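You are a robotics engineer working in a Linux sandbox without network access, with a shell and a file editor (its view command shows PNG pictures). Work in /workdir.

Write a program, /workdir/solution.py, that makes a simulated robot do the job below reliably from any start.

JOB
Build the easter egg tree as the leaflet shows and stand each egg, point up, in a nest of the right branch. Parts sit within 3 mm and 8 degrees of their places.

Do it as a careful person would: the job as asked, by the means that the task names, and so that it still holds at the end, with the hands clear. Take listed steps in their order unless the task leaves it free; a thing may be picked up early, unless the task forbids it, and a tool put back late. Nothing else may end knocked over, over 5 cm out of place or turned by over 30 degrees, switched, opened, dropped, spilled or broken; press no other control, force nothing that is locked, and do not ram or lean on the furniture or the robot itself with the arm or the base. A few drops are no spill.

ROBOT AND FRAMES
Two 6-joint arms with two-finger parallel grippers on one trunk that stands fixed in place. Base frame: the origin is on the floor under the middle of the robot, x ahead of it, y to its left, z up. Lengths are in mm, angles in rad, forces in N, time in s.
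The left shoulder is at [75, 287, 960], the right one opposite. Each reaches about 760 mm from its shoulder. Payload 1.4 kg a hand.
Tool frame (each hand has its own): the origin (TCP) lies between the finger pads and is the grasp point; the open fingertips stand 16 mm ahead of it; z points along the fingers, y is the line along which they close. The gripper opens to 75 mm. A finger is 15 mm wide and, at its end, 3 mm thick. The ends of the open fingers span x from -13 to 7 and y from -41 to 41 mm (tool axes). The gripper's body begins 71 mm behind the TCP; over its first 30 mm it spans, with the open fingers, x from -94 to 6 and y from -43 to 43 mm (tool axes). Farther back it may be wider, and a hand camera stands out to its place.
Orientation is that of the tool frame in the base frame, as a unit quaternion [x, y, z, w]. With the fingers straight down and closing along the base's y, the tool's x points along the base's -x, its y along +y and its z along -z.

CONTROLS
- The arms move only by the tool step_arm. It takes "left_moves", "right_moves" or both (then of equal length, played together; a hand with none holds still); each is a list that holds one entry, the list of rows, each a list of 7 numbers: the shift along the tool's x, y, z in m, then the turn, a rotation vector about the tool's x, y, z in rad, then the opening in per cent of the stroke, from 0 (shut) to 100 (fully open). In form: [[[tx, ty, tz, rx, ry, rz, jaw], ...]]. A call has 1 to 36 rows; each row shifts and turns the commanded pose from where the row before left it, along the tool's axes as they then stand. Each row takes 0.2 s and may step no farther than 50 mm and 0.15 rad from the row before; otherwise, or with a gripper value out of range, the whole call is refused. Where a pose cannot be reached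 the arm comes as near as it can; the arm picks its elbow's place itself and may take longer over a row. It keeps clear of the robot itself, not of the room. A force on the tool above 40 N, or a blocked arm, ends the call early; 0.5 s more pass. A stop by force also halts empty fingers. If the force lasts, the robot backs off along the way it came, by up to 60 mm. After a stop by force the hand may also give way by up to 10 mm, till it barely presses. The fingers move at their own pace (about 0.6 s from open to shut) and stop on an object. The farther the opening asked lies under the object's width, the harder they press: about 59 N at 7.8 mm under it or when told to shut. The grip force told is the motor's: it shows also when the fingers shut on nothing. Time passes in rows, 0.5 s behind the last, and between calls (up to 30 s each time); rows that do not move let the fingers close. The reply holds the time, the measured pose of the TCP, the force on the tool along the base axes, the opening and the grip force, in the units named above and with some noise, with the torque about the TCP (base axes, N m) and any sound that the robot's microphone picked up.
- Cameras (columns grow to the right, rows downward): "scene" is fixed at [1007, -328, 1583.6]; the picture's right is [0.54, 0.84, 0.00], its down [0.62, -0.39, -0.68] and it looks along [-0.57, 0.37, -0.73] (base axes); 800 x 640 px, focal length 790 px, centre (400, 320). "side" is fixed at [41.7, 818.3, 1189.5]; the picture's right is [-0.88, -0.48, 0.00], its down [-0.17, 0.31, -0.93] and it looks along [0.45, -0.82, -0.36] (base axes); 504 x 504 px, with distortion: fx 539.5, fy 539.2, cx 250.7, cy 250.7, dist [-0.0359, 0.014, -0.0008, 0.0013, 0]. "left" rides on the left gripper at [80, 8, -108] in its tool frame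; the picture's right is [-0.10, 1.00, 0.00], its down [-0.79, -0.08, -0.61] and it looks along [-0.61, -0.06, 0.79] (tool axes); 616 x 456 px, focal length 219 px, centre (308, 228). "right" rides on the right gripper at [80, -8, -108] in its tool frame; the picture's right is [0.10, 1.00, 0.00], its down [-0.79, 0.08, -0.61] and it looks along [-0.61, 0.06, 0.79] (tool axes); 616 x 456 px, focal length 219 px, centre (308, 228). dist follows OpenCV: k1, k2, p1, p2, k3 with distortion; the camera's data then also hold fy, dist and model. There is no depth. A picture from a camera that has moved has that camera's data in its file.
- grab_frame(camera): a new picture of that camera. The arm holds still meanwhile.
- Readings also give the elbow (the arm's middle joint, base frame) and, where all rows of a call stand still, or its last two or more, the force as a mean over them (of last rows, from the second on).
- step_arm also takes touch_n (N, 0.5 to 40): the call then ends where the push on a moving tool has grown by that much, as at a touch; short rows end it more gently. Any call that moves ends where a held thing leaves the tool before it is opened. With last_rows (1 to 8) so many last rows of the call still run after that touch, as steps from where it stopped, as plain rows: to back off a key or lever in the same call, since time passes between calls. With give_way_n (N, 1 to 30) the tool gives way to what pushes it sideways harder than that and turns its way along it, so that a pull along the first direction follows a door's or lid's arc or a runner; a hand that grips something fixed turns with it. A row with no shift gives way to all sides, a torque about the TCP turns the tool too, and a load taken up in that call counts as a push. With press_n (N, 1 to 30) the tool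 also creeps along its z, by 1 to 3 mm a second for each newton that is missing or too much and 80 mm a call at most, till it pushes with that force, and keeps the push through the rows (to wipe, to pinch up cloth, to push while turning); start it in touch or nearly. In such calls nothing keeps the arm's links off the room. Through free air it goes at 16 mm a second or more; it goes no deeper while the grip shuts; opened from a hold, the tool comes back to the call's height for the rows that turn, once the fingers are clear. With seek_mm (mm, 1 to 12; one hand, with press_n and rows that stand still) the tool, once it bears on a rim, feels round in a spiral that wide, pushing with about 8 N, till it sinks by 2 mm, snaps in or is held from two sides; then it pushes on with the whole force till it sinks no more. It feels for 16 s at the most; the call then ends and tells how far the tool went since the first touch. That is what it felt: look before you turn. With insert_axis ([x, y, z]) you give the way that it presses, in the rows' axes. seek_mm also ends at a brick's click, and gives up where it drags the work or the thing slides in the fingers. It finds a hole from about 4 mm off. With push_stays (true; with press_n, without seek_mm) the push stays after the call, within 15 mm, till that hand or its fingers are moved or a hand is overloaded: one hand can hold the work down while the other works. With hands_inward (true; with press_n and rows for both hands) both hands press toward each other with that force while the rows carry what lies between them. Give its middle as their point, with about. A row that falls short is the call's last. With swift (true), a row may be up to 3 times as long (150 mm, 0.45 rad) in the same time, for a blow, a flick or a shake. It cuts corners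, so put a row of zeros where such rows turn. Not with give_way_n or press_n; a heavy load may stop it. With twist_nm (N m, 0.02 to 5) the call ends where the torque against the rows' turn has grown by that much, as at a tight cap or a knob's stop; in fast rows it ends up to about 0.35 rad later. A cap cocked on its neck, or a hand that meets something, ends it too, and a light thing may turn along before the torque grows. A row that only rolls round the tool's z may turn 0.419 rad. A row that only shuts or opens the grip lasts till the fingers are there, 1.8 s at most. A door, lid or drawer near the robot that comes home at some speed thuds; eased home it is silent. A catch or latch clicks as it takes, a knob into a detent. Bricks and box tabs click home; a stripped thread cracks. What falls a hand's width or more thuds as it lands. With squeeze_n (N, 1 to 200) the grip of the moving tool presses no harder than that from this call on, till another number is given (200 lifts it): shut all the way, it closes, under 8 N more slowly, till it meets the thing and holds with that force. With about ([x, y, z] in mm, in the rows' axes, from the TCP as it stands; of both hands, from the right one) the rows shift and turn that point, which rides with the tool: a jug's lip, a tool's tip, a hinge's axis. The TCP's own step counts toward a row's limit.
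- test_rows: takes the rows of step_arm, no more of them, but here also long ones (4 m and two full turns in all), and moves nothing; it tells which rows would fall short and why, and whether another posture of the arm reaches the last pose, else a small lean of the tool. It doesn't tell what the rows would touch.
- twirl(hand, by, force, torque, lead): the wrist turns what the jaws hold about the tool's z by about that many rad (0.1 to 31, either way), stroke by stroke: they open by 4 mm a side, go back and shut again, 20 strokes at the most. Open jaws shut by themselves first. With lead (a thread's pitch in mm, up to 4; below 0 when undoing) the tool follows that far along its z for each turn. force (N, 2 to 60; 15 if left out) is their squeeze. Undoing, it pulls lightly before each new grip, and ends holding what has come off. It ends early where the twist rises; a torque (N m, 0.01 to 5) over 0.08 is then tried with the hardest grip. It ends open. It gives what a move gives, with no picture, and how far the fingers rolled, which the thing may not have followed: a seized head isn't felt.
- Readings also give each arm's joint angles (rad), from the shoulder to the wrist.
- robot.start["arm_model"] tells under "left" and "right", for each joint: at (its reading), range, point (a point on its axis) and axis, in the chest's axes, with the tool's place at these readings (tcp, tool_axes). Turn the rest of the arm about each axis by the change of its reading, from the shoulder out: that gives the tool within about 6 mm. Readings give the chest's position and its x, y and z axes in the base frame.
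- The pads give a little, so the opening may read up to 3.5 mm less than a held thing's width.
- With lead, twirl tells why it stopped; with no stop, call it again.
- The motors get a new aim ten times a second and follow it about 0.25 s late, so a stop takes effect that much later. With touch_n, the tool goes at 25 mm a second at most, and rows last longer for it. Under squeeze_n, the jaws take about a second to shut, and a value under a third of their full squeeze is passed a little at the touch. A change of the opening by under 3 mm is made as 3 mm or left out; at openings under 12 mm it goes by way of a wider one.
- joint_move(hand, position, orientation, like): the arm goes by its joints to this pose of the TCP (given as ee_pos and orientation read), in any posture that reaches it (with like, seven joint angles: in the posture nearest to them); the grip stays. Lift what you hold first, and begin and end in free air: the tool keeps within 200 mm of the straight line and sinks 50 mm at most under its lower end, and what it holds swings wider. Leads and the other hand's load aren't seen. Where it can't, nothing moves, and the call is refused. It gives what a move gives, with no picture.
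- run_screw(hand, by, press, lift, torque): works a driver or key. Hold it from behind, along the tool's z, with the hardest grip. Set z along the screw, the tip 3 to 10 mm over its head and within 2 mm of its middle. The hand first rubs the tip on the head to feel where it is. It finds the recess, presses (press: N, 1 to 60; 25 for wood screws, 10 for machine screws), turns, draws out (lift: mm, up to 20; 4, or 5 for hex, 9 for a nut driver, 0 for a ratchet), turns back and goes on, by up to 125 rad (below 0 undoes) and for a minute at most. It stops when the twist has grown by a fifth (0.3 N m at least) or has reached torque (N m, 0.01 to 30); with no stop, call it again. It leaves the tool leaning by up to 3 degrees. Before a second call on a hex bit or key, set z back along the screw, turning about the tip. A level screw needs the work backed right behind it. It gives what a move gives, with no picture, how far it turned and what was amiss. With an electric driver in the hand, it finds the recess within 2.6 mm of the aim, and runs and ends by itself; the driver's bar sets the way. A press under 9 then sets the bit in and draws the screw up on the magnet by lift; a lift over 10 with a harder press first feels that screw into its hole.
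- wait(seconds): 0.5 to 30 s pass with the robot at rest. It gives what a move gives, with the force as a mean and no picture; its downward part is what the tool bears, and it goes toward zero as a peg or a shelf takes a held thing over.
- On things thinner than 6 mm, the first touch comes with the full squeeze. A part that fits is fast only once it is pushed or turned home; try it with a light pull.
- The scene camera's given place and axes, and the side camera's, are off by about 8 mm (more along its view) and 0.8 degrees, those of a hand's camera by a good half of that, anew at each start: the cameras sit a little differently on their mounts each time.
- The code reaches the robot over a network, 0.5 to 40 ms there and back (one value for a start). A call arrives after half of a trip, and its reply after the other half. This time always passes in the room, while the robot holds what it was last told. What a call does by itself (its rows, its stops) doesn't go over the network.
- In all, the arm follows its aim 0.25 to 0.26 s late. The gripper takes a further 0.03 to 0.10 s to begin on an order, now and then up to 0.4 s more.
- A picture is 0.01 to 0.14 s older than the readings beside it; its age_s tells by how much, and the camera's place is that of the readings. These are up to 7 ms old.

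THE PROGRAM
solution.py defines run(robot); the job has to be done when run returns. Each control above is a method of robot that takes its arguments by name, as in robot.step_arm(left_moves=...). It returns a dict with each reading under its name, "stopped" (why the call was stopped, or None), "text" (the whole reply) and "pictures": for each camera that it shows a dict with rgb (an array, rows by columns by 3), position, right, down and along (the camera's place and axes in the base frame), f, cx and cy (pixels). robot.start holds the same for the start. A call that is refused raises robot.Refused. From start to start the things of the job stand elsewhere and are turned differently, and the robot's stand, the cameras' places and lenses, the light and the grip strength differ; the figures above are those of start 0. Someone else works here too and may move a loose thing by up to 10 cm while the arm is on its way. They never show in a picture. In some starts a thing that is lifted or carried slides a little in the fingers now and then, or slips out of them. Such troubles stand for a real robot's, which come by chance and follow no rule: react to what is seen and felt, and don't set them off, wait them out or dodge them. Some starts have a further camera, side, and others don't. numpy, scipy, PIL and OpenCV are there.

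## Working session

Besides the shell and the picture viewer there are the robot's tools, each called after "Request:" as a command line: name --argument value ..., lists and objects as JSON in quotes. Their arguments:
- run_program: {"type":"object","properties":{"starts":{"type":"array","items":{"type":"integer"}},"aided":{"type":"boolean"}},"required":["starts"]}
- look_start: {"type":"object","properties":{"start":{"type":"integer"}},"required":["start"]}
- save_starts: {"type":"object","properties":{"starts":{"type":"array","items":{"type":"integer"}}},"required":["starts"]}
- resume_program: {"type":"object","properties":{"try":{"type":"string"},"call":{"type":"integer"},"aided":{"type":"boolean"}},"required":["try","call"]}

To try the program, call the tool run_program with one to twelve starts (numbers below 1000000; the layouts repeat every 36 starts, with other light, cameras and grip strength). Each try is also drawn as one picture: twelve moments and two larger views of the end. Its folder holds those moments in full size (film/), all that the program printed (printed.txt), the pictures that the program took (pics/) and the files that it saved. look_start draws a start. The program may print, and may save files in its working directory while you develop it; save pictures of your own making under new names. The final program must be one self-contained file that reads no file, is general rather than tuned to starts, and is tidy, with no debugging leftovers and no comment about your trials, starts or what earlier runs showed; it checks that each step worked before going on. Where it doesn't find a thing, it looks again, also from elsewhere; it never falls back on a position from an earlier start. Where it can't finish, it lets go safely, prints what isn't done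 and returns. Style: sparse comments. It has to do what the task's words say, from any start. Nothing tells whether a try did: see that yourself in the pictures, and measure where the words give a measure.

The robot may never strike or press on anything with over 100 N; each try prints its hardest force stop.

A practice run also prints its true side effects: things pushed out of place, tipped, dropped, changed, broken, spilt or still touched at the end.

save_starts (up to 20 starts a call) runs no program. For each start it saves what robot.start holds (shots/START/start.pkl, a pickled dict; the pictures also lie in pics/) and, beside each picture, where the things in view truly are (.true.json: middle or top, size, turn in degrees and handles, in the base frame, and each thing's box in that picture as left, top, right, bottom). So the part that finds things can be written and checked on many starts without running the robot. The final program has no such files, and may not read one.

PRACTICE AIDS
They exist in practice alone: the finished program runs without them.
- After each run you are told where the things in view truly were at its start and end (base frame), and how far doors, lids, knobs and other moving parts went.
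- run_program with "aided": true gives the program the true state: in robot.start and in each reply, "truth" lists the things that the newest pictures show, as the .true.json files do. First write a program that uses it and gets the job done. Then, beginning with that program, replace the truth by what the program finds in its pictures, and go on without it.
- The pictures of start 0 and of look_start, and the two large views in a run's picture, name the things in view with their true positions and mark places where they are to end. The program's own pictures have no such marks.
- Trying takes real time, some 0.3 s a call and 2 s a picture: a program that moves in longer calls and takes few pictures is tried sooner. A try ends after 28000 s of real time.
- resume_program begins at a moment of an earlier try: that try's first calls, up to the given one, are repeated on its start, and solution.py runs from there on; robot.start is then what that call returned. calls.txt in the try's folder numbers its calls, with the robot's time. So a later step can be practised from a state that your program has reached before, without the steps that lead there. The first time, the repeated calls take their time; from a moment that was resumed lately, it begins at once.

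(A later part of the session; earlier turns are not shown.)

```bash
cd /workdir; ls; wc -l src/*.py; cat build.sh; sed -n 1,200p dev/dry.py
```

```text
__pycache__
build.sh
dev
pics
runs
shots
solution.py
src
src_v1
src_v10
src_v2
src_v3
src_v4
src_v5
src_v6
src_v7
src_v8
src_v9
start0
    84 src/a_geom.py
   200 src/b_shapes.py
   603 src/c_vision.py
   264 src/d_arm.py
   186 src/e_plan.py
   924 src/f_job.py
  2261 total
#!/bin/bash
cd /workdir
cat src/a_geom.py src/b_shapes.py src/c_vision.py src/d_arm.py src/e_plan.py src/f_job.py > dev/clean.py
if [ "$1" = final ]; then cp dev/clean.py solution.py; else cat dev/clean.py dev/hooks.py $1 > solution.py; fi
python3 -m py_compile solution.py && wc -l dev/clean.py
# kinematic dry run with perfect sight
import sys,os,pickle,json,glob,time
os.makedirs('/tmp/dry%d'%os.getpid(),exist_ok=True);os.chdir('/tmp/dry%d'%os.getpid())
exec(compile(open(os.environ.get('SRC','/workdir/dev/clean.py')).read(),'/workdir/dev/clean.py','exec'))
np.set_printoptions(precision=1,suppress=True,linewidth=200)
def kind_of(n): return n.replace(' easter','').replace('pale work ','').replace('egg tree ','').replace('wooden ','')
def true_pose(o):
    k=kind_of(o['name']);c=np.array(o['centre'])
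    if o['tilt']<5: return upright([c[0],c[1],752],0 if k=='board' else (o['yaw']+90*(k=='bird'))*DEG)
    R=turn(2,o['yaw']*DEG)@(turn(1,np.pi/2)@turn(2,.3) if k!='bird' else turn(0,99*DEG))
    if k=='trunk piece' and c[1]>-200 and c[0]<400 and R[0,2]>0: R=turn(2,np.pi)@R
    P=np.concatenate([s.points for s in SHAPES[k]])@R.T
    if FLIP: R=turn(2,FLIP*DEG)@R;P=P@turn(2,FLIP*DEG).T
    t=c-(P.min(0)+P.max(0))/2;t[2]=(740 if c[2]<760 else 752)-P[:,2].min()
    return pose(t,R)
class Mock:
    class Refused(Exception): pass
    def __init__(s,st):
        s.start=pickle.load(open(f'/workdir/shots/{st}/start.pkl','rb'));tr={}
        for f in glob.glob(f'/workdir/shots/{st}/pics/*.true.json'):
            for o in json.load(open(f))['things']: tr[tuple(o['centre'])]=o
        s.tr=list(tr.values());s.t=0;s.calls=0;s.pics=0
class Dry(Job):
    def survey(s):
        for o in s.robot.tr:
            k=kind_of(o['name'])
            if k=='board': s.board.local=true_pose(o)
            elif k in SHAPES: s.parts.append(Thing(k,true_pose(o),np.ones(6)))
        f=s.loose('foot')[0];s.tree=[f,Thing('peg',upright(f.T[:3,3]),np.ones(6),f)];s.parts.append(s.tree[1])
        for a in s.arms: a.bias[12]=float(os.environ.get('DX',0));a.predict();a.follow([a.home]);a.doubt*=0.01
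    def look(s,arms):
        s.robot.pics+=len(arms);return {t:1 for t in s.things}
    def plan(s,part,site,f):
        m=Job.plan(s,part,site,f);m.goal=site;return m
    def review(s,*a):
        s.parts+=GONE;GONE.clear();s.leads=[]
    def forget(s,p):
        T=p.T;Job.forget(s,p);p.local=T;GONE.append(p)
    def pick(s,part,m,site,least):
        W[0]=m.grasp.width
        if VERB or m.cost>12: LOG.append('%s %s c%.0f%s t%.0f%s'%(part.kind.split()[0],m.arm.name[0],m.cost,'*'*(m.site is not m.goal),np.arcsin(m.grasp.T[2,0])/DEG,' rough'*m.grasp.rough))
        N[0]+=1
        Job.pick(s,part,m,site,least)
    def inspect(s):
        Job.inspect(s)
        if os.environ.get('SQ'):
            for b in s.stack[1::2]:
                t=s.robot.t;s.square(b);LOG.append('sq%.0f'%(s.robot.t-t))
    def relieve(s):
        a=s.steadier
        if a: LOG.append('PAIR' if not s.wants_steadying(s.sites[s.tree[-1]]) else 'SINGLE')
        Job.relieve(s)
    def watch(s,arm,t,*a,**k):
        o=Job.watch(s,arm,t,*a,**k);d=np.linalg.norm(arm.eye.T[:3,3]-t)
        if not o or d>300: LOG.append('watch %s %.0f'%(o,d))
        return o
def fit_spin(*a): pass
Job.views=[]
Dry.search=lambda s,*a:None
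FLIP=float(os.environ.get('FLIP',0));GONE=[];W=[0];N=[0];VERB=os.environ.get('V')
def send(s,aims,rest,**o):
    n=0
    for aim in aims:
        w=twist(inv(forward(s.q))@forward(aim));n+=int(max(np.linalg.norm(w[:3])/48,np.linalg.norm(w[3:])/.145))+1
        s.q=np.clip(s.q,aim-s.friction(aim)[1],aim-s.friction(aim)[0])
    s.robot.t+=.2*(n+rest)+.5;s.robot.calls+=1
    s.opening=s.jaw if s.jaw else W[0];s.predict()
Arm.send=send
def print(*a):
    if 'placed' not in a: LOG.append('!'+' '.join(map(str,a)))
    if sum(l[0]=='!' for l in LOG)>2: raise KeyError('many')
if __name__=='__main__':
  for st in map(int,sys.argv[1:]):
    LOG=[];GONE.clear();N[0]=0;t0=time.time();rb=Mock(st);j=Dry(rb)
    try: j.build();j.withdraw()
    except (Mishap,KeyError) as e: LOG.append('FAIL '+str(e))
    sys.stdout.write('%d: picks %d sim %.0fs pics %d cpu %.0fs | %s\n'%(st,N[0],rb.t,rb.pics,time.time()-t0,' | '.join(LOG)));sys.stdout.flush()
```

```bash
cd /workdir; cat src/f_job.py
```

```text
# ---------------------------------------------------------------- the job

STACK = ['trunk piece', 'long branch', 'trunk piece', 'middle branch', 'trunk piece', 'short branch', 'bird']
PARTS = ['foot', *REACH, *EGGS, *EGGS, 'trunk piece', 'trunk piece', 'trunk piece', 'bird']
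SYMMETRY = {'trunk piece': 4, 'bird': 1, **dict.fromkeys(REACH, 2)}
HOVER, SLACK, ROUGH, ASKEW = 32, 10, 8, 4.5


def middle(part):
    return apply(part.T, skin(part.kind)[0].mean(0))


class Site:
    """Where a part is to sit: a pose on a base, which the part enters from `depth` above, in any of `ways` turns."""

    def __init__(self, base, local, depth, ways, supports):
        self.base, self.local, self.depth, self.ways, self.supports = base, local, depth, ways, supports
        self.lift, self.play = (depth + 14, 1.5) if base.kind in REACH else (max(depth + 22, 38), 0.8)

    def level(self, way=0, up=0):
        return self.base.levelled() @ self.local @ upright(UP * up, way * 2 * np.pi / self.ways)

    def at(self, way=0, up=0):
        """The part's pose: plumb, but where the site is while the tree leans."""
        return shifted(self.level(way, up), ((self.base.T - self.base.levelled()) @ self.local)[:3, 3])

    def offset(self, part):
        return inv(self.base.T @ self.local) @ part.T

    def near(self, part):
        centre = skin(part.kind)[0].mean(0)
        return np.linalg.norm(apply(self.offset(part), centre) - centre) < 22

    def holds(self, part, lenience=1.0):
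        """A part is straight once it is down on its peg; an egg either stands on its flat end or lies well over."""
        off = self.offset(part)
        return (np.linalg.norm(apply(off, UP * 20) - UP * 20) < 5 * lenience and lean(off) < 11 * DEG
                and abs(wrap(heading(off), 2 * np.pi / self.ways)) < 7 * DEG * lenience)

    def seat(self, part):
        """Take a part to sit as its peg or its nest allows."""
        off = self.offset(part)
        T = self.base.T @ self.local @ upright((*np.clip(off[:2, 3] * 0.7, -self.play, self.play), 0), heading(off))
        part.put(T, (0.5, 0.5, 0.15, 0.2, 0.2, 1.5), self.supports[-1])
        self.place = part.local[:3, 3]


class Job:
    def __init__(self, robot):
        self.robot, self.arms = robot, [Arm(robot, 'left'), Arm(robot, 'right')]
        self.arms[0].mate, self.arms[1].mate = self.arms[::-1]
        self.board = Thing('board', upright((450, 0, BOARD_LEVEL)), (0.1, 0.1, 0.01, 0.001, 0.001, 0.01))
        self.furnish()
        self.overseer = Body(camera(robot.start['pictures']['scene']), (10, 10, 10, 1, 1, 1))
        self.parts, self.tree, self.sites, self.rings, self.leads, self.views, self.seen = [], [], {}, [], [], [], {}
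        self.steadier = self.latest = None

    def furnish(self):
        """The table, the leaflet's stand behind the board, the robot's own platform and the layer that loose parts lie in."""
        self.table = fixture(box((-230, 600), (-900, 900), (-60, -12)), self.board)
        self.apron = fixture(box((-185, 185), (-410, 410), (-14, -12)), self.board, 'table')
        self.leaflet = fixture(slab([(195, -12), (330, 255), (600, 255), (600, -12)], 450), self.board)
        self.platform = fixture(box((-300, 188), (-418, 418), (808, 884)), None)
        self.layer = fixture(box((-230, 200), (-550, 550), (0, 58)), self.board)

    @property
    def things(self):
        return [self.board, self.apron, self.platform] + self.parts + [thing for arm in self.arms for thing in (arm.hand, arm.forearm)]

    @property
    def free_arms(self):
        return [arm for arm in self.arms if arm is not self.steadier]

    @property
    def stack(self):
        """The parts that are threaded on the foot's peg and on each other, from the bottom up."""
        return [part for part in self.tree[2:] if part.kind not in EGGS]

    def holder(self):
        return next((arm for arm in self.arms if arm.held), None)

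    def loose(self, kind):
        return [part for part in self.parts if part.kind == kind and part not in self.tree]

    def missing(self):
        return list((Counter(PARTS) - Counter(part.kind for part in self.parts)).elements())

    def forget(self, part):
        """Give up a part's place as known; it is the first where the part will be sought."""
        self.parts.remove(part)
        self.tree = [other for other in self.tree if other is not part]
        self.leads.append(part)
        part.put(part.T if part.parent in self.tree else shifted(part.T, UP * (BOARD_LEVEL + 20 - middle(part)[2])), np.ones(6))
        for arm in self.arms:
            arm.held = None if arm.held is part else arm.held

    # Looking

    def sight(self, arms, unsteady):
        """Take pictures and keep those whose camera can be fitted to the steady things. Returns their arms."""
        steady = [self.board, self.apron] + [part for part in self.parts if part not in unsteady + [arm.held for arm in self.arms]]
        self.views, self.seen = [], {}
        for arm, view in [(arm, arm.snap()) for arm in arms]:
            arm.tone = view.balance(self.things, arm.tone)
            if view.locate(self.things, steady) > -0.25:
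                arm.allow()
                self.views.append(view)
            else:
                arm.predict()
        return [arm for arm in arms if arm.eye in [view.eye for view in self.views]]

    def settle(self):
        """With every branch in balance and no hand on it, the tree stands straight."""
        if not self.steadier and all(len(self.nests([kind], self.tree)) == len(self.nests([kind], self.parts)) != 1 for kind in REACH):
            for part in self.stack:
                part.straighten(0.25)

    def look(self, arms):
        """Fit the cameras, the hands and the parts to new pictures. Returns the share of each outline that is borne out."""
        tipping = self.stack if len(self.stack) == len(STACK) else []
        arms = self.sight(arms, riders(self.parts, tipping[0]) if tipping else [])
        if not arms:
            return Counter()
        for part in self.parts:
            tips, turns = 0.8 * (part in tipping), 0.3 * (part.kind not in EGGS and part not in self.tree[:2])
            part.loosen((0.2, 0.2, 0, tips, tips, turns))
            if part in self.tree[2:]:
                site = self.sites[part]
                part.tether(site.place, (0.6 * site.play, 0.6 * site.play, 0.2 + 0.6 * tips))
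        self.settle()
        self.board.loosen((0.3, 0.3, 0, 0, 0, 0.03))
        wanted = [self.board] + self.parts + [arm.hand for arm in arms]
        self.seen = refine(self.views, self.things, [arm.eye for arm in arms] + wanted, (7, 4, 2.5, 1.5), wanted)
        for branch in tipping[1::2]:
            if self.seen[branch][0] > 40 and self.seen[branch][1] < 0.6:
                fit_tipping(self.views, self.things, branch)
                self.seen = refine(self.views, self.things, riders(self.parts, tipping[0]), (4, 2.5, 1.5), self.parts)
        for arm, view in zip(arms, self.views):
            if self.seen[arm.hand][1] < 0.5 and arm.jaw:
                fit_hand(view, self.things, arm.hand, inv(arm.mount))
            arm.learn()
        return Counter({thing: share for thing, (_, share) in self.seen.items()})

    def spots(self):
        """Points on the board and on the table round it where a part may rest."""
        cells = np.mgrid[-200:201:4, -560:561:4].reshape(2, -1).T
        spots = apply(self.board.T, np.c_[cells, np.where((abs(cells) < (150, 370)).all(1), 0, -12)])
        return spots[spots[:, 0] > 205]

    def seats(self, kind):
        """The sites on the tree where a lost part of this kind may have come to rest."""
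        due, site = self.next_step() if self.tree else (None, None)
        return self.nests(REACH, self.parts) if kind in EGGS else [site] * (kind == due)

    def footing(self, part):
        return apply(inv(self.board.T), part.T[:3, 3]) * (1, 1, 0)

    def ringed(self, egg):
        return any(np.linalg.norm(ring - self.footing(egg)) < 20 for ring in self.rings)

    def add(self, part):
        for site in self.seats(part.kind):
            if site.near(part):
                part.put(part.T, (2, 2, 2, 5, 5, 10), site.supports[-1])
        self.parts.append(part)
        if part.kind in EGGS and lean(part.T) < 0.5 and len(self.stack) < len(STACK) and not self.ringed(part):
            self.rings.append(self.footing(part))
        if part.kind == 'foot':
            part.put(upright(part.T[:3, 3], heading(self.board.T)), (3, 3, 0.1, 0.1, 0.1, 0.1))
            self.tree = [part, Thing('peg', part.T, (0.3, 0.3, 0.1, 0.1, 0.1, 1.5), part)]
            self.parts.append(self.tree[1])
        refine(self.views, self.things, [view.eye for view in self.views] + self.parts, (5, 3, 1.5))
        if part.kind == 'trunk piece':
            fit_spin(self.views, self.things, part)

    def search(self, trust=0.85):
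        """Seek the missing parts in the newest pictures, the plainest first. What is seen but not trusted becomes a lead."""
        while self.views and self.missing():
            fits = [find(self.views, self.things, kind, self.spots(), [site.at() for site in self.seats(kind)])
                    for kind in dict.fromkeys(self.missing())]
            fits, count = sorted(filter(None, fits), key=lambda fit: -fit.trust), len(self.parts)
            for fit in fits:
                if fit.trust > max(trust, fits[0].trust - 0.3) and Room(self.parts[count:]).gap(part_balls(fit.thing.kind, fit.T)) > -6:
                    self.add(fit.thing)
            if len(self.parts) == count:
                self.leads += [fit.thing for fit in fits if all(np.linalg.norm(middle(lead) - middle(fit.thing)) > 30 for lead in self.leads)]
                break
        self.leads = [lead for lead in self.leads if lead.kind in self.missing()]

    def review(self, trust=0.85):
        """Give up the parts that the newest pictures do not bear out, and seek them there."""
        fixed = self.tree[:2] + self.stack[:len(STACK) - 1] + [arm.held for arm in self.arms] + self.tree[-1:] * bool(self.steadier)
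        for part, (count, share) in self.seen.items():
            if part in self.parts and part not in fixed:
                if part.kind in EGGS and part.parent and count > 25 and share < 0.7:
                    share = self.check_egg(part)
                blurred = count > 35 and share < (0.3 if part.kind == 'bird' else 0.4) and not part.parent
                if blurred or share < 0.6 and likeness(self.views, self.things, part).wrong > 0.4:
                    self.forget(part)
        self.search(trust)

    def check_egg(self, egg):
        """See whether an egg stands upright; one that has toppled counts as loose. Returns the share borne out."""
        if egg.parent:
            seats = [site.base.T @ site.local for site in self.nests([egg.parent.kind], [])]
            share = fit_tilt(self.views, self.things, egg, min(seats, key=lambda T: np.linalg.norm((T - egg.T)[:3, 3]))).share
        else:
            share = fit_lying(self.views, self.things, egg).share
        self.seen[egg] = self.seen[egg][0], share
        if egg in self.tree and self.sites[egg].holds(egg):
            self.sites[egg].seat(egg)
        elif egg in self.tree:
            self.tree.remove(egg)
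        return share

    def overlook(self):
        """A picture of the whole table, with its camera fitted to the things."""
        view = View(self.robot.grab_frame(camera='scene')['pictures']['scene'], self.overseer)
        self.overseer.loosen((10, 10, 10, 1, 1, 1))
        tone = view.balance(self.things)
        view.locate(self.things, [self.board, self.apron] + self.parts)
        view.balance(self.things, tone)
        self.views, self.seen = [view], {}

    def anchor(self, arm, view):
        """Fit a camera, and its hand, while only the board is known: pixels of neither board nor table do not count."""
        arm.eye.loosen((15, 15, 0, 0, 0, 2))
        arm.tone = view.balance(self.things)
        view.verdict *= view.odds.argmax(0) < 2
        view.locate(self.things, [self.board, self.apron], np.inf, (0, 1, 2, 0.3) * 4)
        arm.tone = view.balance(self.things, arm.tone)
        refine([view], self.things, [arm.hand], (16, 10, 5, 2), [arm.hand])
        fit_hand(view, self.things, arm.hand, inv(arm.mount))

    def survey(self):
        self.board.local = find_board(View(self.robot.start['pictures']['scene'], self.overseer), BOARD_LEVEL)
        for arm in self.arms:
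            arm.follow([arm.home])
        self.views = [arm.snap() for arm in self.arms]
        told = np.array([arm.eye.T[:3, 3] for arm in self.arms])
        for arm, view in zip(self.arms, self.views):
            self.anchor(arm, view)
        # Lay the scene where both cameras are nearest to their readings.
        seen = np.array([arm.eye.T[:3, 3] for arm in self.arms])
        yaw = np.angle(complex(*(told[0] - told[1])[:2]) / complex(*(seen[0] - seen[1])[:2]))
        shift = upright(told.mean(0) * (1, 1, 0), yaw) @ pose(-seen.mean(0) * (1, 1, 0))
        for body in [self.board, self.overseer] + [arm.eye for arm in self.arms]:
            body.local = shift @ body.local
        self.search()
        for arm in self.arms:
            arm.eye.loosen((2, 2, 2, 0.3, 0.3, 0.3))
            arm.learn()
        for body in [self.board] + self.parts:
            body.loosen((1.5, 1.5, 0, 0, 0, 0) * np.array(body.parent is None))
        for y in (225, -250):
            self.examine(apply(self.board.T, (0, y, 20)), lambda ray: abs(ray[1]) + 0.2)

    def examine(self, target, worth, trust=0.85):
        """Look at a place from near by, with the arm on its side if it can, and seek the missing parts there."""
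        for arm in sorted(self.free_arms, key=lambda arm: np.linalg.norm(arm.foot[:3, 3] - target)):
            if self.watch(arm, target, worth):
                self.look([arm])
                return self.review(trust)

    def study(self, egg):
        """Look at an egg that is not upright with both cameras: to one, its blunt end may pass for its point."""
        arms = [arm for arm in self.free_arms if self.watch(arm, middle(egg), lambda ray: 1.1 - abs(ray @ egg.T[:3, 2]))]
        egg.loosen((2, 2, 0, 0, 0, 5))
        self.look(arms)
        if self.views:
            self.check_egg(egg)
        self.review()

    def seek(self, kinds):
        """Follow the leads, and look at one place after another until no part of these kinds is missing."""
        tour, followed = list(product((0, 1), [(0, -280), (0, 0), (0, 280), (-120, -120), (-120, 120), (0, -440), (0, 440)])), []
        overlooked = False
        while tour:
            repeats = [sum(np.linalg.norm(middle(lead) - place) < 40 for place in followed) for lead in self.leads]
            if min(repeats, default=3) < 3:
                lead = self.leads.pop(np.argmin(repeats))
                across = lead.T[:3, 1] if lead.kind == 'bird' else turn(2, min(repeats) * 2.1) @ (0.3, 0, -1)
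< truncated lines 285-613 >
...at(way))[2, 3] < (4.5 if site.base is self.board and arm.held.kind not in EGGS else 2):
                return

    def nestle(self, arms, site, way):
        """Bring the held egg to the middle of the nest's floor, with the branch level. A nest that sinks is touched already."""
        arm, egg, spare = arms[0], arms[0].held, 0

        def raised():
            return (site.at(way) - site.level(way))[2, 3]

        def aim(goal, tries):
            for _ in range(tries):
                arm.hit(self.tool_for(arm, goal), UP * 8)
                if (abs(egg.T - goal)[:3, 3] < (1, 1, 1.8)).all():
                    break

        arm.line(self.tool_for(arm, site.at(way, site.depth)))
        self.track(arms, 0.3)
        aim(site.at(way, 5), 3)
        for attempt in range(8):
            goal = site.level(way, spare) if raised() > 2 or raised() < -2.5 else site.at(way, spare)
            aim(goal, 3)
            if np.linalg.norm((egg.T - goal)[:3, 3]) > 12:
                break
            self.track(arms, 0.5)
            off = (egg.T - site.at(way))[:3, 3]
            if raised() < -3.5 - 0.5 * attempt:
                spare = np.clip(off[2] - 0.5, 0, 3)
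            elif np.linalg.norm(off[:2]) < 1.3 + 0.2 * attempt and off[2] < 1.5 + 0.5 * attempt + spare:
                return
        raise Mishap(f'the {egg.kind} does not go down into the nest')

    def easiest_way(self, arm, part, site, hold, width):
        rate = self.rater(part, site.supports)
        return min((rate(arm, site.at(way) @ hold, round(width + SLACK), site.lift, 1), way) for way in range(site.ways))

    def way_into(self, arm, site):
        cost, way = self.easiest_way(arm, arm.held, site, inv(arm.held.T) @ arm.hand.T, arm.opening)
        return way if np.isfinite(cost) else None

    def above(self, arm, tool, site):
        """The tool's pose over a site; over a nest it is higher where there is room, as the arm may arrive low."""
        room, hand = Room(self.obstacles(arm.held)), self.load(arm)
        for extra in (10, 5) * (site.base.kind in REACH):
            T = shifted(tool, UP * (site.lift + extra))
            if strain(q := arm.joints(T)) < 5 and room.gap(arm.balls(q, hand)) > 8:
                return T
        return shifted(tool, UP * site.lift)

    def bring(self, arm, site):
        """Carry the held part to above the site, with the other arm's camera looking across. Returns the turn and the arms."""
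        arms = [arm]
        for _ in range(3):
            way = self.way_into(arm, site)
            if way is None:
                raise Mishap(f'the {arm.held.kind} is held awkwardly')
            tool = self.tool_for(arm, site.at(way))
            self.travel(arm, self.above(arm, tool, site))
            if site.base is not self.board and len(arms) == 1:
                arms += self.helpers(arm, tool, site.at(way, site.depth)[:3, 3])
            self.track(arms, 1.5)
            if arm.held.kind == 'trunk piece' and self.views:
                fit_spin(self.views, self.things, arm.held)
            self.search()
            if any(site.near(part) for part in self.parts if part.kind in EGGS and part is not arm.held):
                raise Mishap('an egg is in the way')
            slid = twist(inv(tool) @ self.tool_for(arm, site.at(way)))
            if np.linalg.norm(slid[:3]) < 8 and np.linalg.norm(slid[3:]) < 8 * DEG:
                break
        return way, arms

    def put(self, arm, site):
        """Seat the held part in the site, let go and see how it sits."""
        part, (way, arms) = arm.held, self.bring(arm, site)
        try:
            if site.base.kind in PEGS:
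                self.enter(arms, site, way)
            (self.nestle if site.depth and part.kind in EGGS else self.lower)(arms, site, way)
        except Mishap:
            arm.rise(site.lift)
            raise
        if self.wants_steadying(site):
            self.steadier, arm.held = arm, None
            return part.put(part.T, (1, 1, 1, 2, 2, 3), site.base)
        arm.open(arm.opening + SLACK)
        goal, held, arm.held = site.at(way), part.T, None
        free = bool(site.depth) or lean(goal) > 0.8
        part.put(pose(np.r_[held[:2, 3], goal[2, 3]], (held if part.kind in EGGS else goal)[:3, :3]),
                 (1, 1, 1, 2, 2, 3) if free else (2, 2, 0.1, 0.1, 0.1, 5), site.supports[-1] if site.supports else None)
        arm.rise(site.lift)
        if site.base.kind in REACH:
            self.relieve()
        share = self.look(arms)[part]
        if self.views and part.kind in EGGS:
            self.check_egg(part)
        elif self.views and free and share < 0.5:
            self.seen[part] = self.seen[part][0], fit_widely(self.views, self.things, part, np.eye(3), (4, 4, 8, 8, 8, 5)).share
        self.review()

    def wants_steadying(self, site):
        """One egg alone tips one of the longer branches so far that it may topple; it is held until the other is in."""
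        if site.base.kind not in ('long branch', 'middle branch'):
            return False
        return any(not np.allclose(nest.local, site.local) for nest in self.nests([site.base.kind], self.parts))

    def relieve(self):
        """Let go of the egg that is held in its nest, if there is one."""
        arm = self.steadier
        if arm:
            arm.open(arm.opening + SLACK)
            self.steadier = None
            arm.rise(26)
            self.look([arm])

    def shed(self, arm):
        """The last resort: open the hand just above a free place, in whatever posture gets there."""
        hand, room = self.load(arm), Room([part for part in self.parts if part is not arm.held])
        for stand, tilt, swing in product(self.stands(arm.held, False, arm.held.T[:3, 3]), (-20, -50), range(0, 360, 45)):
            R = downward(swing * DEG, tilt * DEG)
            T = pose(stand.at()[:3, 3] + UP * (4 + (hand[:, 3] - hand[:, :3] @ R[2]).max()), R)
            q = arm.joints(T)
            if not stand.depth and strain(q) < 2 and room.gap(arm.balls(q, hand)) > 20:
                self.travel(arm, T)
                arm.open(STROKE)
                self.forget(arm.held)
                return arm.rise(50)
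        raise Mishap(f'there is no place to put the {arm.held.kind} down')

    def set_down(self, arm):
        """Put the held part on the board: upright if the hold allows it, else as it comes."""
        here = arm.held.T[:3, 3]
        for stand in self.stands(arm.held, False, here) + self.stands(arm.held, True, here):
            if self.way_into(arm, stand) is not None:
                return self.put(arm, stand)
        self.shed(arm)

    def retry(self, arm, site, failures):
        """Go on with a part that is still in the hand after so many failures."""
        if failures > 3:
            return self.shed(arm)
        self.track([arm], 1.5)
        if failures == 1 and self.way_into(arm, site) is not None:
            return self.put(arm, site)
        self.set_down(arm)

    def choose(self, parts, site):
        """A part and its next move. The arm far from the eggs takes the first of a pair, so that the other is free to fetch."""
        def best(arms):
            for part in parts:
                move = self.plan(part, site, arms)
                if move.cost < 25 or move.cost < np.inf and len(arms) == 2:
                    return part, move

        choice = best([self.far_arm(parts)]) if self.wants_steadying(site) else best(self.free_arms) if self.steadier else None
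        if not choice:
            self.relieve()
        return choice or best(self.arms)

    def far_arm(self, parts):
        return max(self.arms, key=lambda arm: sum(np.linalg.norm((part.T - arm.foot)[:3, 3]) for part in parts))

    def advance(self, kind, site, attempt):
        """Make one move toward having a part of this kind in the site."""
        if attempt > 4:
            self.relieve()
        if kind == 'bird' and attempt == 0:
            for bird in self.loose(kind):
                self.forget(bird)
        self.seek([] if self.loose(kind) else [kind])
        self.settle()
        for egg in self.loose(kind) if kind in EGGS else ():
            if egg in self.parts and (lean(egg.T) > 9 * DEG or attempt and not egg.parent and egg is not self.latest and not self.ringed(egg)):
                self.study(egg)
        parts = [part for part in self.loose(kind) if site.near(part)] or self.loose(kind)
        if not parts:
            raise Mishap(f'the {kind} is not to be found')
        if site.holds(parts[0], 1 + 0.1 * attempt):
            return
        # A part on its way goes first, then what is near the foot: the branches will hang over it.
        parts.sort(key=lambda part: np.linalg.norm((part.T - self.tree[0].T)[:2, 3]) * (part is not self.latest))
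        choice = self.choose(parts, site)
        if kind in EGGS and lean(parts[0].T) > 1.4 and not parts[0].parent and (not choice or choice[1].cost > 40):
            hold = self.side_hold(parts[0])
            if hold.cost < (choice[1].cost - 20 if choice else np.inf):
                return self.draw_out(parts[0], hold)
        if not choice:
            self.forget(parts[0])
            raise Mishap(f'no hold takes the {kind} to its place')
        self.latest, move = choice
        self.pick(self.latest, move, site, (0.4 if kind == 'bird' else 0.55) - 0.03 * attempt)
        self.put(move.arm, move.site)

    def fill(self, kind, site):
        failures = 0
        for attempt in range(16):
            failures = failures + 1 if self.holder() else 0
            try:
                self.retry(self.holder(), site, failures) if failures else self.advance(kind, site, attempt)
            except Mishap as trouble:
                print(trouble)
            arm = self.holder()
            if arm and arm.opening < 8:
                self.forget(arm.held)
            for part in self.loose(kind):
                if not self.holder() and site.holds(part, 1 + 0.1 * attempt):
                    site.seat(part)
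                    self.tree.append(part)
                    self.sites[part] = site
                    return
        raise Mishap(f'the {kind} is not in its place')

    def next_step(self):
        """The kind of part that the leaflet asks for next and its site, or no kind when all are there."""
        under = self.tree[:2] + self.stack
        if len(self.stack) < len(STACK):
            kind, owner = STACK[len(self.stack)], [part for part in under if part.kind in PEGS][-1]
            seat = PEGS[owner.kind][0] + BAR_TOP * (under[-1] is not owner)
            square = heading(inv(owner.T) @ self.board.T)
            yaw = square - wrap(square, np.pi / 2) + np.clip(wrap(square, np.pi / 2), -2.5 * DEG, 2.5 * DEG)
            yaw += np.pi / 2 * (kind in ('long branch', 'short branch'))
            return kind, Site(owner, upright(UP * seat, yaw), PEGS[owner.kind][1] - seat, SYMMETRY[kind], under[-2:])
        for kind, branch in EGGS.items():
            sites, fetcher = self.nests([branch], self.tree), self.far_arm(self.loose(kind)).mate
            if sites:
                return kind, max(sites, key=lambda site: np.linalg.norm((site.at() - fetcher.foot)[:3, 3]))
        return None, None

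    def askew(self, part):
        return wrap(heading(inv(self.board.T) @ part.T), np.pi / 2)

    def square(self, branch):
        """Turn a branch back in line with the board: an open finger nudges one of its nests, a little at a time."""
        rate, reach, opening = self.rater(branch, []), REACH[branch.kind], 60
        beyond = branch.T @ upright((0, 0, 0), -self.askew(branch) - np.sign(self.askew(branch)) * 10 / reach)
        holds = [grasp for family in grasps(branch.kind, branch.T, 2) for grasp in family if grasp.rough]
        cost, arm, grasp = min(((rate(arm, branch.T @ grasp.T, opening, HOVER) + strain(arm.joints(beyond @ grasp.T, 0, SPARE)) / 4, arm, grasp)
                                for arm, grasp in product(self.arms, holds)), key=lambda option: option[0])
        if cost > 30:
            raise Mishap(f'no finger gets at the {branch.kind}')
        arm.jaw, play = opening, (opening - grasp.width) / 2 / abs(grasp.T[1, 1]) / reach
        self.travel(arm, shifted(branch.T @ grasp.T, UP * HOVER))
        for height in (HOVER, 12, 0):
            arm.line(shifted(branch.T @ grasp.T, UP * height))
            self.look([arm])
        try:
            for _ in range(9):
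                was = self.askew(branch)
                nudge = -np.clip(was, -4 / reach, 4 / reach)
                arm.line(branch.T @ upright((0, 0, 0), nudge + np.sign(nudge) * play) @ grasp.T, 6)
                branch.local = branch.local @ upright((0, 0, 0), nudge / 2)
                for part in self.stack:
                    part.loosen((0, 0, 0, 0, 0, 3 if part is branch else 1))
                self.look([arm])
                if self.askew(branch) * np.sign(was) < 1.5 * DEG:
                    break
                play += ((self.askew(branch) - was) / nudge < 0.3) / reach
        finally:
            arm.line(branch.T @ grasp.T)
            arm.rise(HOVER)
        self.look([arm])

    def inspect(self):
        """Look the tree over from both sides; an egg or the bird that does not sit right counts as loose again."""
        self.relieve()
        arms = [arm for arm in self.arms if self.watch(arm, self.tree[0].T[:3, 3] + UP * 130, lambda ray: abs(ray[1]))]
        eggs = [part for part in self.tree if part.kind in EGGS]
        self.look(arms)
        for egg in eggs:
            if self.views and self.seen[egg][0] > 25:
                self.check_egg(egg)
        self.review()

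    def build(self):
        self.survey()
        self.seek(PARTS)
        if not self.tree:
            raise Mishap('the foot is not to be found')
        squared = []
        for _ in range(28):
            if not self.next_step()[0]:
                self.inspect()
            crooked = [part for part in self.stack[1::2] if abs(self.askew(part)) > ASKEW * DEG and squared.count(part) < 2]
            if self.next_step()[0]:
                self.fill(*self.next_step())
            elif crooked:
                squared.append(crooked[0])
                try:
                    self.square(crooked[0])
                except Mishap as trouble:
                    print(trouble)
            else:
                return
        raise Mishap('not all parts stay in their places')

    def withdraw(self):
        for arm in self.arms:
            try:
                self.relieve()
                if arm.held:
                    self.set_down(arm)
                arm.follow(self.way(arm, arm.park))
            except Mishap as trouble:
                print(trouble)


def run(robot):
    job = Job(robot)
    try:
        job.build()
    except Mishap as trouble:
        print(f'Not done: {trouble}. Not on the tree:', ', '.join((Counter(PARTS) - Counter(part.kind for part in job.tree)).elements()))
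    job.withdraw()
```

```bash
cd /workdir; sed -n 283,615p src/f_job.py
```

```text
                lead = self.leads.pop(np.argmin(repeats))
                across = lead.T[:3, 1] if lead.kind == 'bird' else turn(2, min(repeats) * 2.1) @ (0.3, 0, -1)
                followed.append(middle(lead))
                self.examine(middle(lead), lambda ray: abs(ray @ across) ** 2, 0.8 - 0.13 * min(repeats))
            elif set(kinds) & set(self.missing()):
                if len(tour) % 4 == 2 and not overlooked:
                    overlooked = True
                    self.overlook()
                    self.search(np.inf)
                    continue
                (axis, (x, y)), overlooked = tour.pop(0), False
                self.examine(apply(self.board.T, (x, y, 20)), lambda ray: abs(ray[axis]) + 0.2)
            else:
                break
        self.leads = []

    # Moving

    def load(self, arm):
        hand = hand_balls(round(max(arm.opening, arm.jaw)))
        return np.r_[hand, part_balls(arm.held.kind, inv(arm.hand.T) @ arm.held.T)] if arm.held else hand

    def obstacles(self, but):
        return [self.board, self.table, self.leaflet, self.platform] + [part for part in self.parts if part is not but]

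    def room(self, arm, more=np.zeros((0, 4))):
        """What is in the arm's way: while a part is missing, that is the whole layer that it may lie in."""
        other = arm.mate
        balls = np.r_[other.balls(other.q, self.load(other)), more] + (0, 0, 0, 12)
        return Room(self.obstacles(arm.held) + [self.layer] * bool(self.missing()), balls)

    def way(self, arm, goal):
        """A free way to a posture; the other arm is parked if it bars it."""
        if goal is None:
            raise Mishap(f'the {arm.name} arm cannot reach')
        other, hand = arm.mate, self.load(arm)
        barred = apart(self.room(arm).balls, arm.balls(goal, hand)).min() < 15
        way = None if barred else route(arm, goal, self.room(arm), hand, 200)
        if way is None and other is self.steadier:
            way = route(arm, goal, self.room(arm), hand, 1000)
        if way is None and abs(other.q - other.park).max() > 0.1:
            self.relieve()
            aside = route(other, other.park, self.room(other), self.load(other), 1500)
            if aside:
                other.follow(aside)
        way = way or route(arm, goal, self.room(arm), hand, 1500)
        if way is None:
            raise Mishap(f'no free way for the {arm.name} arm')
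        return way

    def travel(self, arm, T):
        """Take the tool to T; where the arm is unsure of its place, look before the last stretch."""
        way = self.way(arm, arm.joints(T, 0, SPARE))
        far = [i for i, q in enumerate(way) if np.linalg.norm((arm.tool(q) - T)[:3, 3]) > 55]
        if far and arm.unsure(way[-1]) > 3:
            arm.follow(way[:far[-1] + 1])
            self.look([arm])
            way = self.way(arm, arm.joints(T, 0, SPARE))
        arm.follow(way)
        if arm.adrift:
            arm.restart()

    def watch(self, arm, target, worth=None, keep_off=np.zeros((0, 4))):
        """Bring the arm's camera to a place with a clear view of the target."""
        room, hand, other, tries = self.room(arm, keep_off), self.load(arm), arm.mate, 0
        points = target + np.array(box((-12, 12), (-12, 12), (-10, 14)))
        for q in vantages(arm, target, worth):
            if room.gap(arm.balls(q, hand)) < 22:
                continue
            fingers = Thing('hand', arm.tool(q), np.ones(6))
            fingers.solids, eye = arm.hand.solids, (fingers.T @ arm.mount)[:3, 3]
            depth = cast(self.parts + [self.platform, other.hand, fingers], eye, unit(points - eye))[0]
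            if (depth < np.linalg.norm(points - eye, axis=1) - 45).sum() > 1:
                continue
            way, tries = route(arm, q, self.room(arm), hand, 150), tries + 1
            if way:
                arm.follow(way)
            if way or tries == 4:
                return bool(way)
        return False

    # Choosing holds

    def best_move(self, kind, start, site, arms, ways, picking, placing):
        """The easiest hold that takes a part from the pose `start` to the site, in one of so many turns, and its pose there."""
        best, goals = SimpleNamespace(cost=np.inf), [site.at(way) for way in range(0, site.ways, site.ways // ways)]
        for arm, family in product(arms, grasps(kind, start, ways)):
            roughness = 0 if not family[0].rough else 3 if site.base.kind not in PEGS else ROUGH if kind in REACH else np.inf
            tools = [goal @ family[0].T for goal in goals]
            costs = [placing(arm, tool, family[0].width + SLACK, site.lift) for tool in tools]
            for (gape, extra), grasp in product(((18, 0), (10, 9)), family):
                cost, opening = min(costs) + extra + roughness, min(grasp.width + gape, STROKE)
                if cost < best.cost and (cost := cost + picking(arm, start @ grasp.T, opening, HOVER)) < best.cost:
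                    best = SimpleNamespace(cost=cost, arm=arm, grasp=grasp, opening=opening, site=site,
                                           end=tools[np.argmin(costs)] @ inv(grasp.T))
        return best

    def nests(self, branches, eggs):
        """The nests of these branches that hold none of these eggs."""
        sites = [Site(branch, pose((side * REACH[branch.kind], 0, NEST_FLOOR)), NEST_TOP - NEST_FLOOR, 72, [branch])
                 for branch in self.tree if branch.kind in branches for side in (-1, 1)]
        return [site for site in sites if not any(site.near(egg) for egg in eggs if egg.kind in EGGS)]

    def stands(self, part, lying, near):
        """Free places to put a part down and take a new hold, the nearest first."""
        rest, yaws = np.eye(4), (0, 90) if part.kind in REACH else range(0, 360, 45) if part.kind == 'bird' else (0,)
        if lying:
            rest, yaws = upright((0, 0, 0), -np.arctan2(part.T[1, 2], part.T[0, 2])) @ pose(R=part.T[:3, :3]), range(0, 360, 45)
            points = apply(rest, skin(part.kind)[0])
            rest = shifted(rest, -np.r_[points.mean(0)[:2], points[:, 2].min()])
        places = [(p, 0) for p in product((-120, -75, -30, 40, 105), range(-330, 331, 55), [0])
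                  if np.linalg.norm(apply(self.board.T, p) - self.tree[0].T[:3, 3]) > 165 * (len(self.stack) > 1)]
        places += [(p, 8) for p in self.rings] * (part.kind in EGGS and not lying)
        room, found, berth = Room([thing for thing in self.parts if thing is not part]), [], 40 if part.kind == 'bird' else 14
        for (p, depth), yaw in product(sorted(places, key=lambda p: np.linalg.norm(apply(self.board.T, p[0]) - near) - 99 * p[1]), yaws):
            local = upright(p, yaw * DEG) @ rest
            points = part_balls(part.kind, local)[:, :3]
            ringed = not depth and self.rings and cdist(self.rings, points).min() < 35
            if (abs(points[:, :2]) < (145, 365)).all() and not ringed and room.gap(part_balls(part.kind, self.board.T @ local), 50) > berth:
                ways = 1 if lying or part.kind == 'bird' else 2 if part.kind in REACH else 24
                found.append(Site(self.board, local, depth, ways, []))
        return found

    def rater(self, part, supports):
        balls = [arm.balls(arm.q, self.load(arm)) + (0, 0, 0, 15) for arm in self.arms if arm is self.steadier]
        return Rater(self.obstacles(part), [self.board, self.table, *supports], np.reshape(balls, (-1, 4)))

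    def plan(self, part, site, finishers):
        """The next move of a part toward its site, where one of these arms is to put it: straight there, or to a better hold."""
        @cache
        def rater(*supports):
            return self.rater(part, supports)

        def move(start, supports, goal):
            for ways in sorted({min(goal.ways, 24), goal.ways}):
                best = self.best_move(part.kind, start, goal, finishers if goal is site else self.free_arms, ways,
                                      rater(*supports), rater(*goal.supports))
                if best.cost < 6:
                    break
            return best

        def via(best, stands, enough, onward):
            for i, stand in enumerate(stands):
                if best.cost < enough + 12 * i / len(stands):
                    break
                first = move(part.T, under, stand)
                if first.cost + 3 < best.cost and not (stand.near(part) and np.trace(stand.offset(part)) > 3.8):
                    first.cost += 3 + onward(first.end, stand.supports)
                    best = min(best, first, key=lambda option: option.cost)
            return best

        under, halfway, lying = part.chain()[1:3], (part.T[:3, 3] + site.base.T[:3, 3]) / 2, lean(part.T) > 0.8
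        stands = self.stands(part, False, halfway)
        best = via(move(part.T, under, site), stands, 7, lambda T, on: min(move(T, on, site).cost, 12 if lying else np.inf))
        if lying and best.cost > 24:
            best = via(best, self.stands(part, True, halfway), 24, lambda T, on: 15 + min(move(T, on, goal).cost for goal in stands[:40:5]))
        return best

    # Handling

    def helpers(self, arm, tool, target):
        """The other arm, if its camera can look across this one's at the target while this one goes to the pose `tool`."""
        other, across = arm.mate, unit((target - arm.eye.T[:3, 3]) * (1, 1, 0))
        there = arm.balls(arm.joints(tool, 0, np.inf), self.load(arm))
        return [other] * (other is self.steadier or self.watch(other, target, lambda ray: np.linalg.norm(np.cross(ray, across)), there))

    def confirm(self, arms, part, least, first):
        """Look at a part that is about to be taken: someone may have moved it."""
        share = self.look(arms)[part]
        hidden = self.views and self.seen[part][0] < 15
        if self.views and not hidden and part.kind in EGGS and (first or share < 0.7):
            share = self.check_egg(part)
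        elif self.views and not hidden and part.kind in REACH and share < least + 0.1:
            self.seen[part] = self.seen[part][0], (share := fit_widely(self.views, self.things, part, np.eye(3), (2, 2, 4, 3, 3, 3)).share)
        if not part.parent and not hidden and (share < least or share < least + 0.15 and likeness(self.views, self.things, part).wrong > 0.25):
            self.forget(part)
        self.review()
        if part not in self.parts:
            raise Mishap(f'the {part.kind} is not where it was')

    def pick(self, part, move, site, least):
        arm, grasp, start = move.arm, move.grasp, part.T
        planned, lying, arm.jaw = start @ grasp.T, lean(start) > 0.8, move.opening
        self.travel(arm, shifted(planned, UP * HOVER))
        eye = (planned @ arm.mount)[:3, 3]
        blind = eye[2] < planned[2, 3] - 10 or blocked(Room(self.obstacles(part)), planned, eye)
        arms = [arm] + (self.helpers(arm, planned, middle(part)) if blind else [])
        part.loosen((3, 3, 0, 0, 0, 0 if part.kind in EGGS and not lying else 5))
        for attempt in range(5):
            self.confirm(arms, part, least - 0.1 * bool(attempt), not attempt)
            if part.kind == 'trunk piece' and not attempt:
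                fit_spin(self.views, self.things, part)
            if site.holds(part):
                raise Mishap(f'the {part.kind} is in its place after all')
            grasp = min((other for family in grasps(part.kind, part.T, move.site.ways) for other in family),
                        key=lambda other: np.linalg.norm((part.T @ other.T - planned)[:3] * (1, 1, 1, 0.005)))
            goal = part.T @ grasp.T
            change, off = twist(inv(planned) @ goal), (goal - arm.hand.T)[:3, 3]
            if np.linalg.norm(change[3:]) > 30 * DEG or not np.isfinite(self.easiest_way(arm, part, move.site, grasp.T, grasp.width)[0]):
                raise Mishap(f'the {part.kind} is turned otherwise than it seemed')
            if abs(off @ arm.hand.T[:3, 1]) < 2 and abs(off[2]) < 1.8 and np.linalg.norm(off) < 3:
                break
            if attempt:
                arm.hit(goal, UP * 8)
                continue
            if np.linalg.norm(off[:2]) > 6:
                arm.line(shifted(goal, -UP * off[2]))
            arm.line(goal)
        self.grip(arms, part, grasp)
        arm.rise(HOVER)

    def grip(self, arms, part, grasp):
        arm, opening = arms[0], arms[0].jaw
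        arm.shut(20 if part.kind in EGGS else 40)
        if not -4.5 < arm.opening - grasp.width < 3:
            arm.open(opening)
            self.forget(part)
            raise Mishap(f'no hold on the {part.kind}')
        if part.kind in EGGS and lean(part.T) < 0.8 and not part.parent and self.ringed(part):
            self.rings = [ring for ring in self.rings if np.linalg.norm(ring - self.footing(part)) > 20] + [self.footing(part)]
        # The pads bring the part to the middle between them.
        tool, point = arm.hand.T, apply(part.T, grasp.point)
        part.put(shifted(part.T, -tool[:3, 1] * apply(inv(tool), point)[1]), (1, 1, 0.4, 1.5, 1.5, 3 * (part.kind not in EGGS) + 0.1))
        arm.held = part
        self.look(arms)
        part.put(part.T, (0.3, 0.3, 0.3, 1, 1, 2), arm.eye)

    def side_hold(self, egg):
        """The easiest hold on a lying egg that comes in, and leaves with the egg, nearly level."""
        rate, room = self.rater(egg, []), Room([part for part in self.parts if part is not egg])
        best, point = SimpleNamespace(cost=np.inf), UP * EGG_BELLY
        for swing, tilt, up, opening in product(range(0, 360, 10), (45, 35, 25, 10, -10, -30, -45), (1, 5), (64, 54)):
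            R = downward(swing * DEG, tilt * DEG)
            T, skew = pose(apply(egg.T, point) + UP * up - R[:, 2] * 6, R), abs(R[:, 1] @ egg.T[:3, 2])
            if skew > 0.62:
                continue
            back = unit(R[:, 2] * (-1, -1, 0)) * 60 + UP * 10
            way = np.linspace(0 * back, back, 5)
            rub = max(4 - room.gap(part_balls(egg.kind, shifted(egg.T, d))) for d in way[1:])
            for arm in self.free_arms:
                cost = 10 * skew + 3 * max(rub, 0) + up / 2 + (64 - opening) / 2
                if cost < best.cost and (cost := cost + max(rate(arm, shifted(T, d), opening, 0) for d in way)) < best.cost:
                    best = SimpleNamespace(cost=cost, arm=arm, T=T, back=back, opening=opening, point=point, width=42 + 7 * skew ** 2)
        return best

    def draw_out(self, egg, hold):
        """Draw a lying egg out from under the branches and put it down in the open."""
        arm, belly = hold.arm, apply(egg.T, hold.point)
        arm.jaw = hold.opening
        self.travel(arm, shifted(hold.T, hold.back))
        for share in (0.5, 0, 0):
            self.confirm([arm], egg, 0.4, False)
            arm.line(shifted(hold.T, apply(egg.T, hold.point) - belly + hold.back * share))
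        try:
            self.grip([arm], egg, hold)
        finally:
            arm.line(shifted(arm.hand.T, hold.back / 2 + UP * 2))
        arm.line(shifted(arm.hand.T, hold.back / 2))
        self.track([arm], 2)
        self.set_down(arm)

    def tool_for(self, arm, T):
        return T @ inv(arm.held.T) @ arm.hand.T

    def track(self, arms, slide):
        """Look, allowing for the held part having slid by about `slide` mm, and try wider if it does not fit."""
        arm, part = arms[0], arms[0].held
        hold = part.local
        part.loosen(np.array([1, 1, 1.5, 1.7, 1.7, 1.7]) * slide)
        share = self.look(arms)[part]
        if not self.views:
            return
        poor = 0.45 if part.kind == 'bird' else 0.6
        if share < poor + 0.15:
            share = fit_slid(self.views, self.things, part, arm.hand.T[:3, 2]).share
        painted = part.kind in EGGS and fit_paint(self.views, self.things, part)
        if painted and slant(painted.T, part.T) > 5 * DEG:
            keep_best(part, [painted])
        if share < poor and not painted and fit_widely(self.views, self.things, part, arm.hand.T[:3, :3], (5, 0.5, 6, 2, 12, 2)).wrong > 0.35:
            part.local = hold
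            raise Mishap(f'the {part.kind} is not in the fingers as it was')
        if part.kind == 'trunk piece':
            # Glints along its peg would draw the fit round its axis.
            part.local = part.local @ upright((0, 0, 0), heading(inv(part.local) @ hold))
        if slide <= 1 and np.linalg.norm(twist(inv(hold) @ part.local)[3:]) > 13 * DEG:
            raise Mishap(f'the {part.kind} has turned in the fingers')

    def entry_miss(self, arm, tip):
        """How far beside the tip the shoulder alone would bring the held part's socket; its height; the shoulder's way."""
        mouth = arm.held.T[:3, 3]
        arc = np.cross(arm.before[:3, :3] @ turn(2, arm.q[0])[:, 1], mouth - apply(arm.foot, links(arm.q)[0]))
        height = mouth[2] - tip[2, 3]
        return abs((mouth - arc * height / arc[2] - tip[:3, 3]) @ tip[:3, :2]).max(), height, arc / arc[2], -arc[2]

    def enter(self, arms, site, way):
        """Line the held part's socket up with the peg and lower it over the tip, trying round about if it stands on it."""
        arm = arms[0]
        arm.line(self.tool_for(arm, site.at(way, site.depth + 10)))
        self.track(arms, 0.3)
        for x, y, yaw in [(0, 0, 0), (0, 0, 0), (0, 0, 4.5), (0, 0, -4.5), (1, 1, 0), (-1, -1, 0), (1, -1, 0), (-1, 1, 0), (0, 0, 9), (0, 0, -9)]:
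            def tip():
                return site.at(way, site.depth) @ upright((x, y, 0), yaw * DEG)

            for attempt in range(14):
                arm.hit(self.tool_for(arm, shifted(tip(), 3.5 * self.entry_miss(arm, tip())[2])), UP * 9)
                if self.entry_miss(arm, tip())[0] < 0.7 + 0.04 * attempt or attempt % 5 == 4:
                    self.track(arms, 0.2)
                    if self.entry_miss(arm, tip())[0] < 0.55 + 0.04 * attempt:
                        break
            miss, height, _, lever = self.entry_miss(arm, tip())
            if miss < 2.5:
                arm.dip((height + 5) / lever)
                for _ in range(2):
                    if self.entry_miss(arm, tip())[1] > -3:
                        arm.line(self.tool_for(arm, shifted(tip(), -7 * UP)), 5)
                if self.entry_miss(arm, tip())[1] < -3:
                    self.track(arms, 1)
                    if self.entry_miss(arm, tip())[1] < -2:
                        arm.held.local = arm.held.local @ upright((0, 0, 0), -yaw * DEG * (arm.held.kind == 'trunk piece'))
                        return
            arm.line(self.tool_for(arm, shifted(tip(), 10 * UP)))
            self.track(arms, 1)
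        raise Mishap(f'the {arm.held.kind} does not go on to the peg')

    def lower(self, arms, site, way):
        """Take the held part down its peg or to the board."""
        arm = arms[0]
        for extra in (0.5, -0.5, -2):
            arm.line(self.tool_for(arm, site.level(way, extra)), 8)
            self.track(arms, 0.7)
            if (arm.held.T - site.at(way))[2, 3] < (4.5 if site.base is self.board and arm.held.kind not in EGGS else 2):
                return
```

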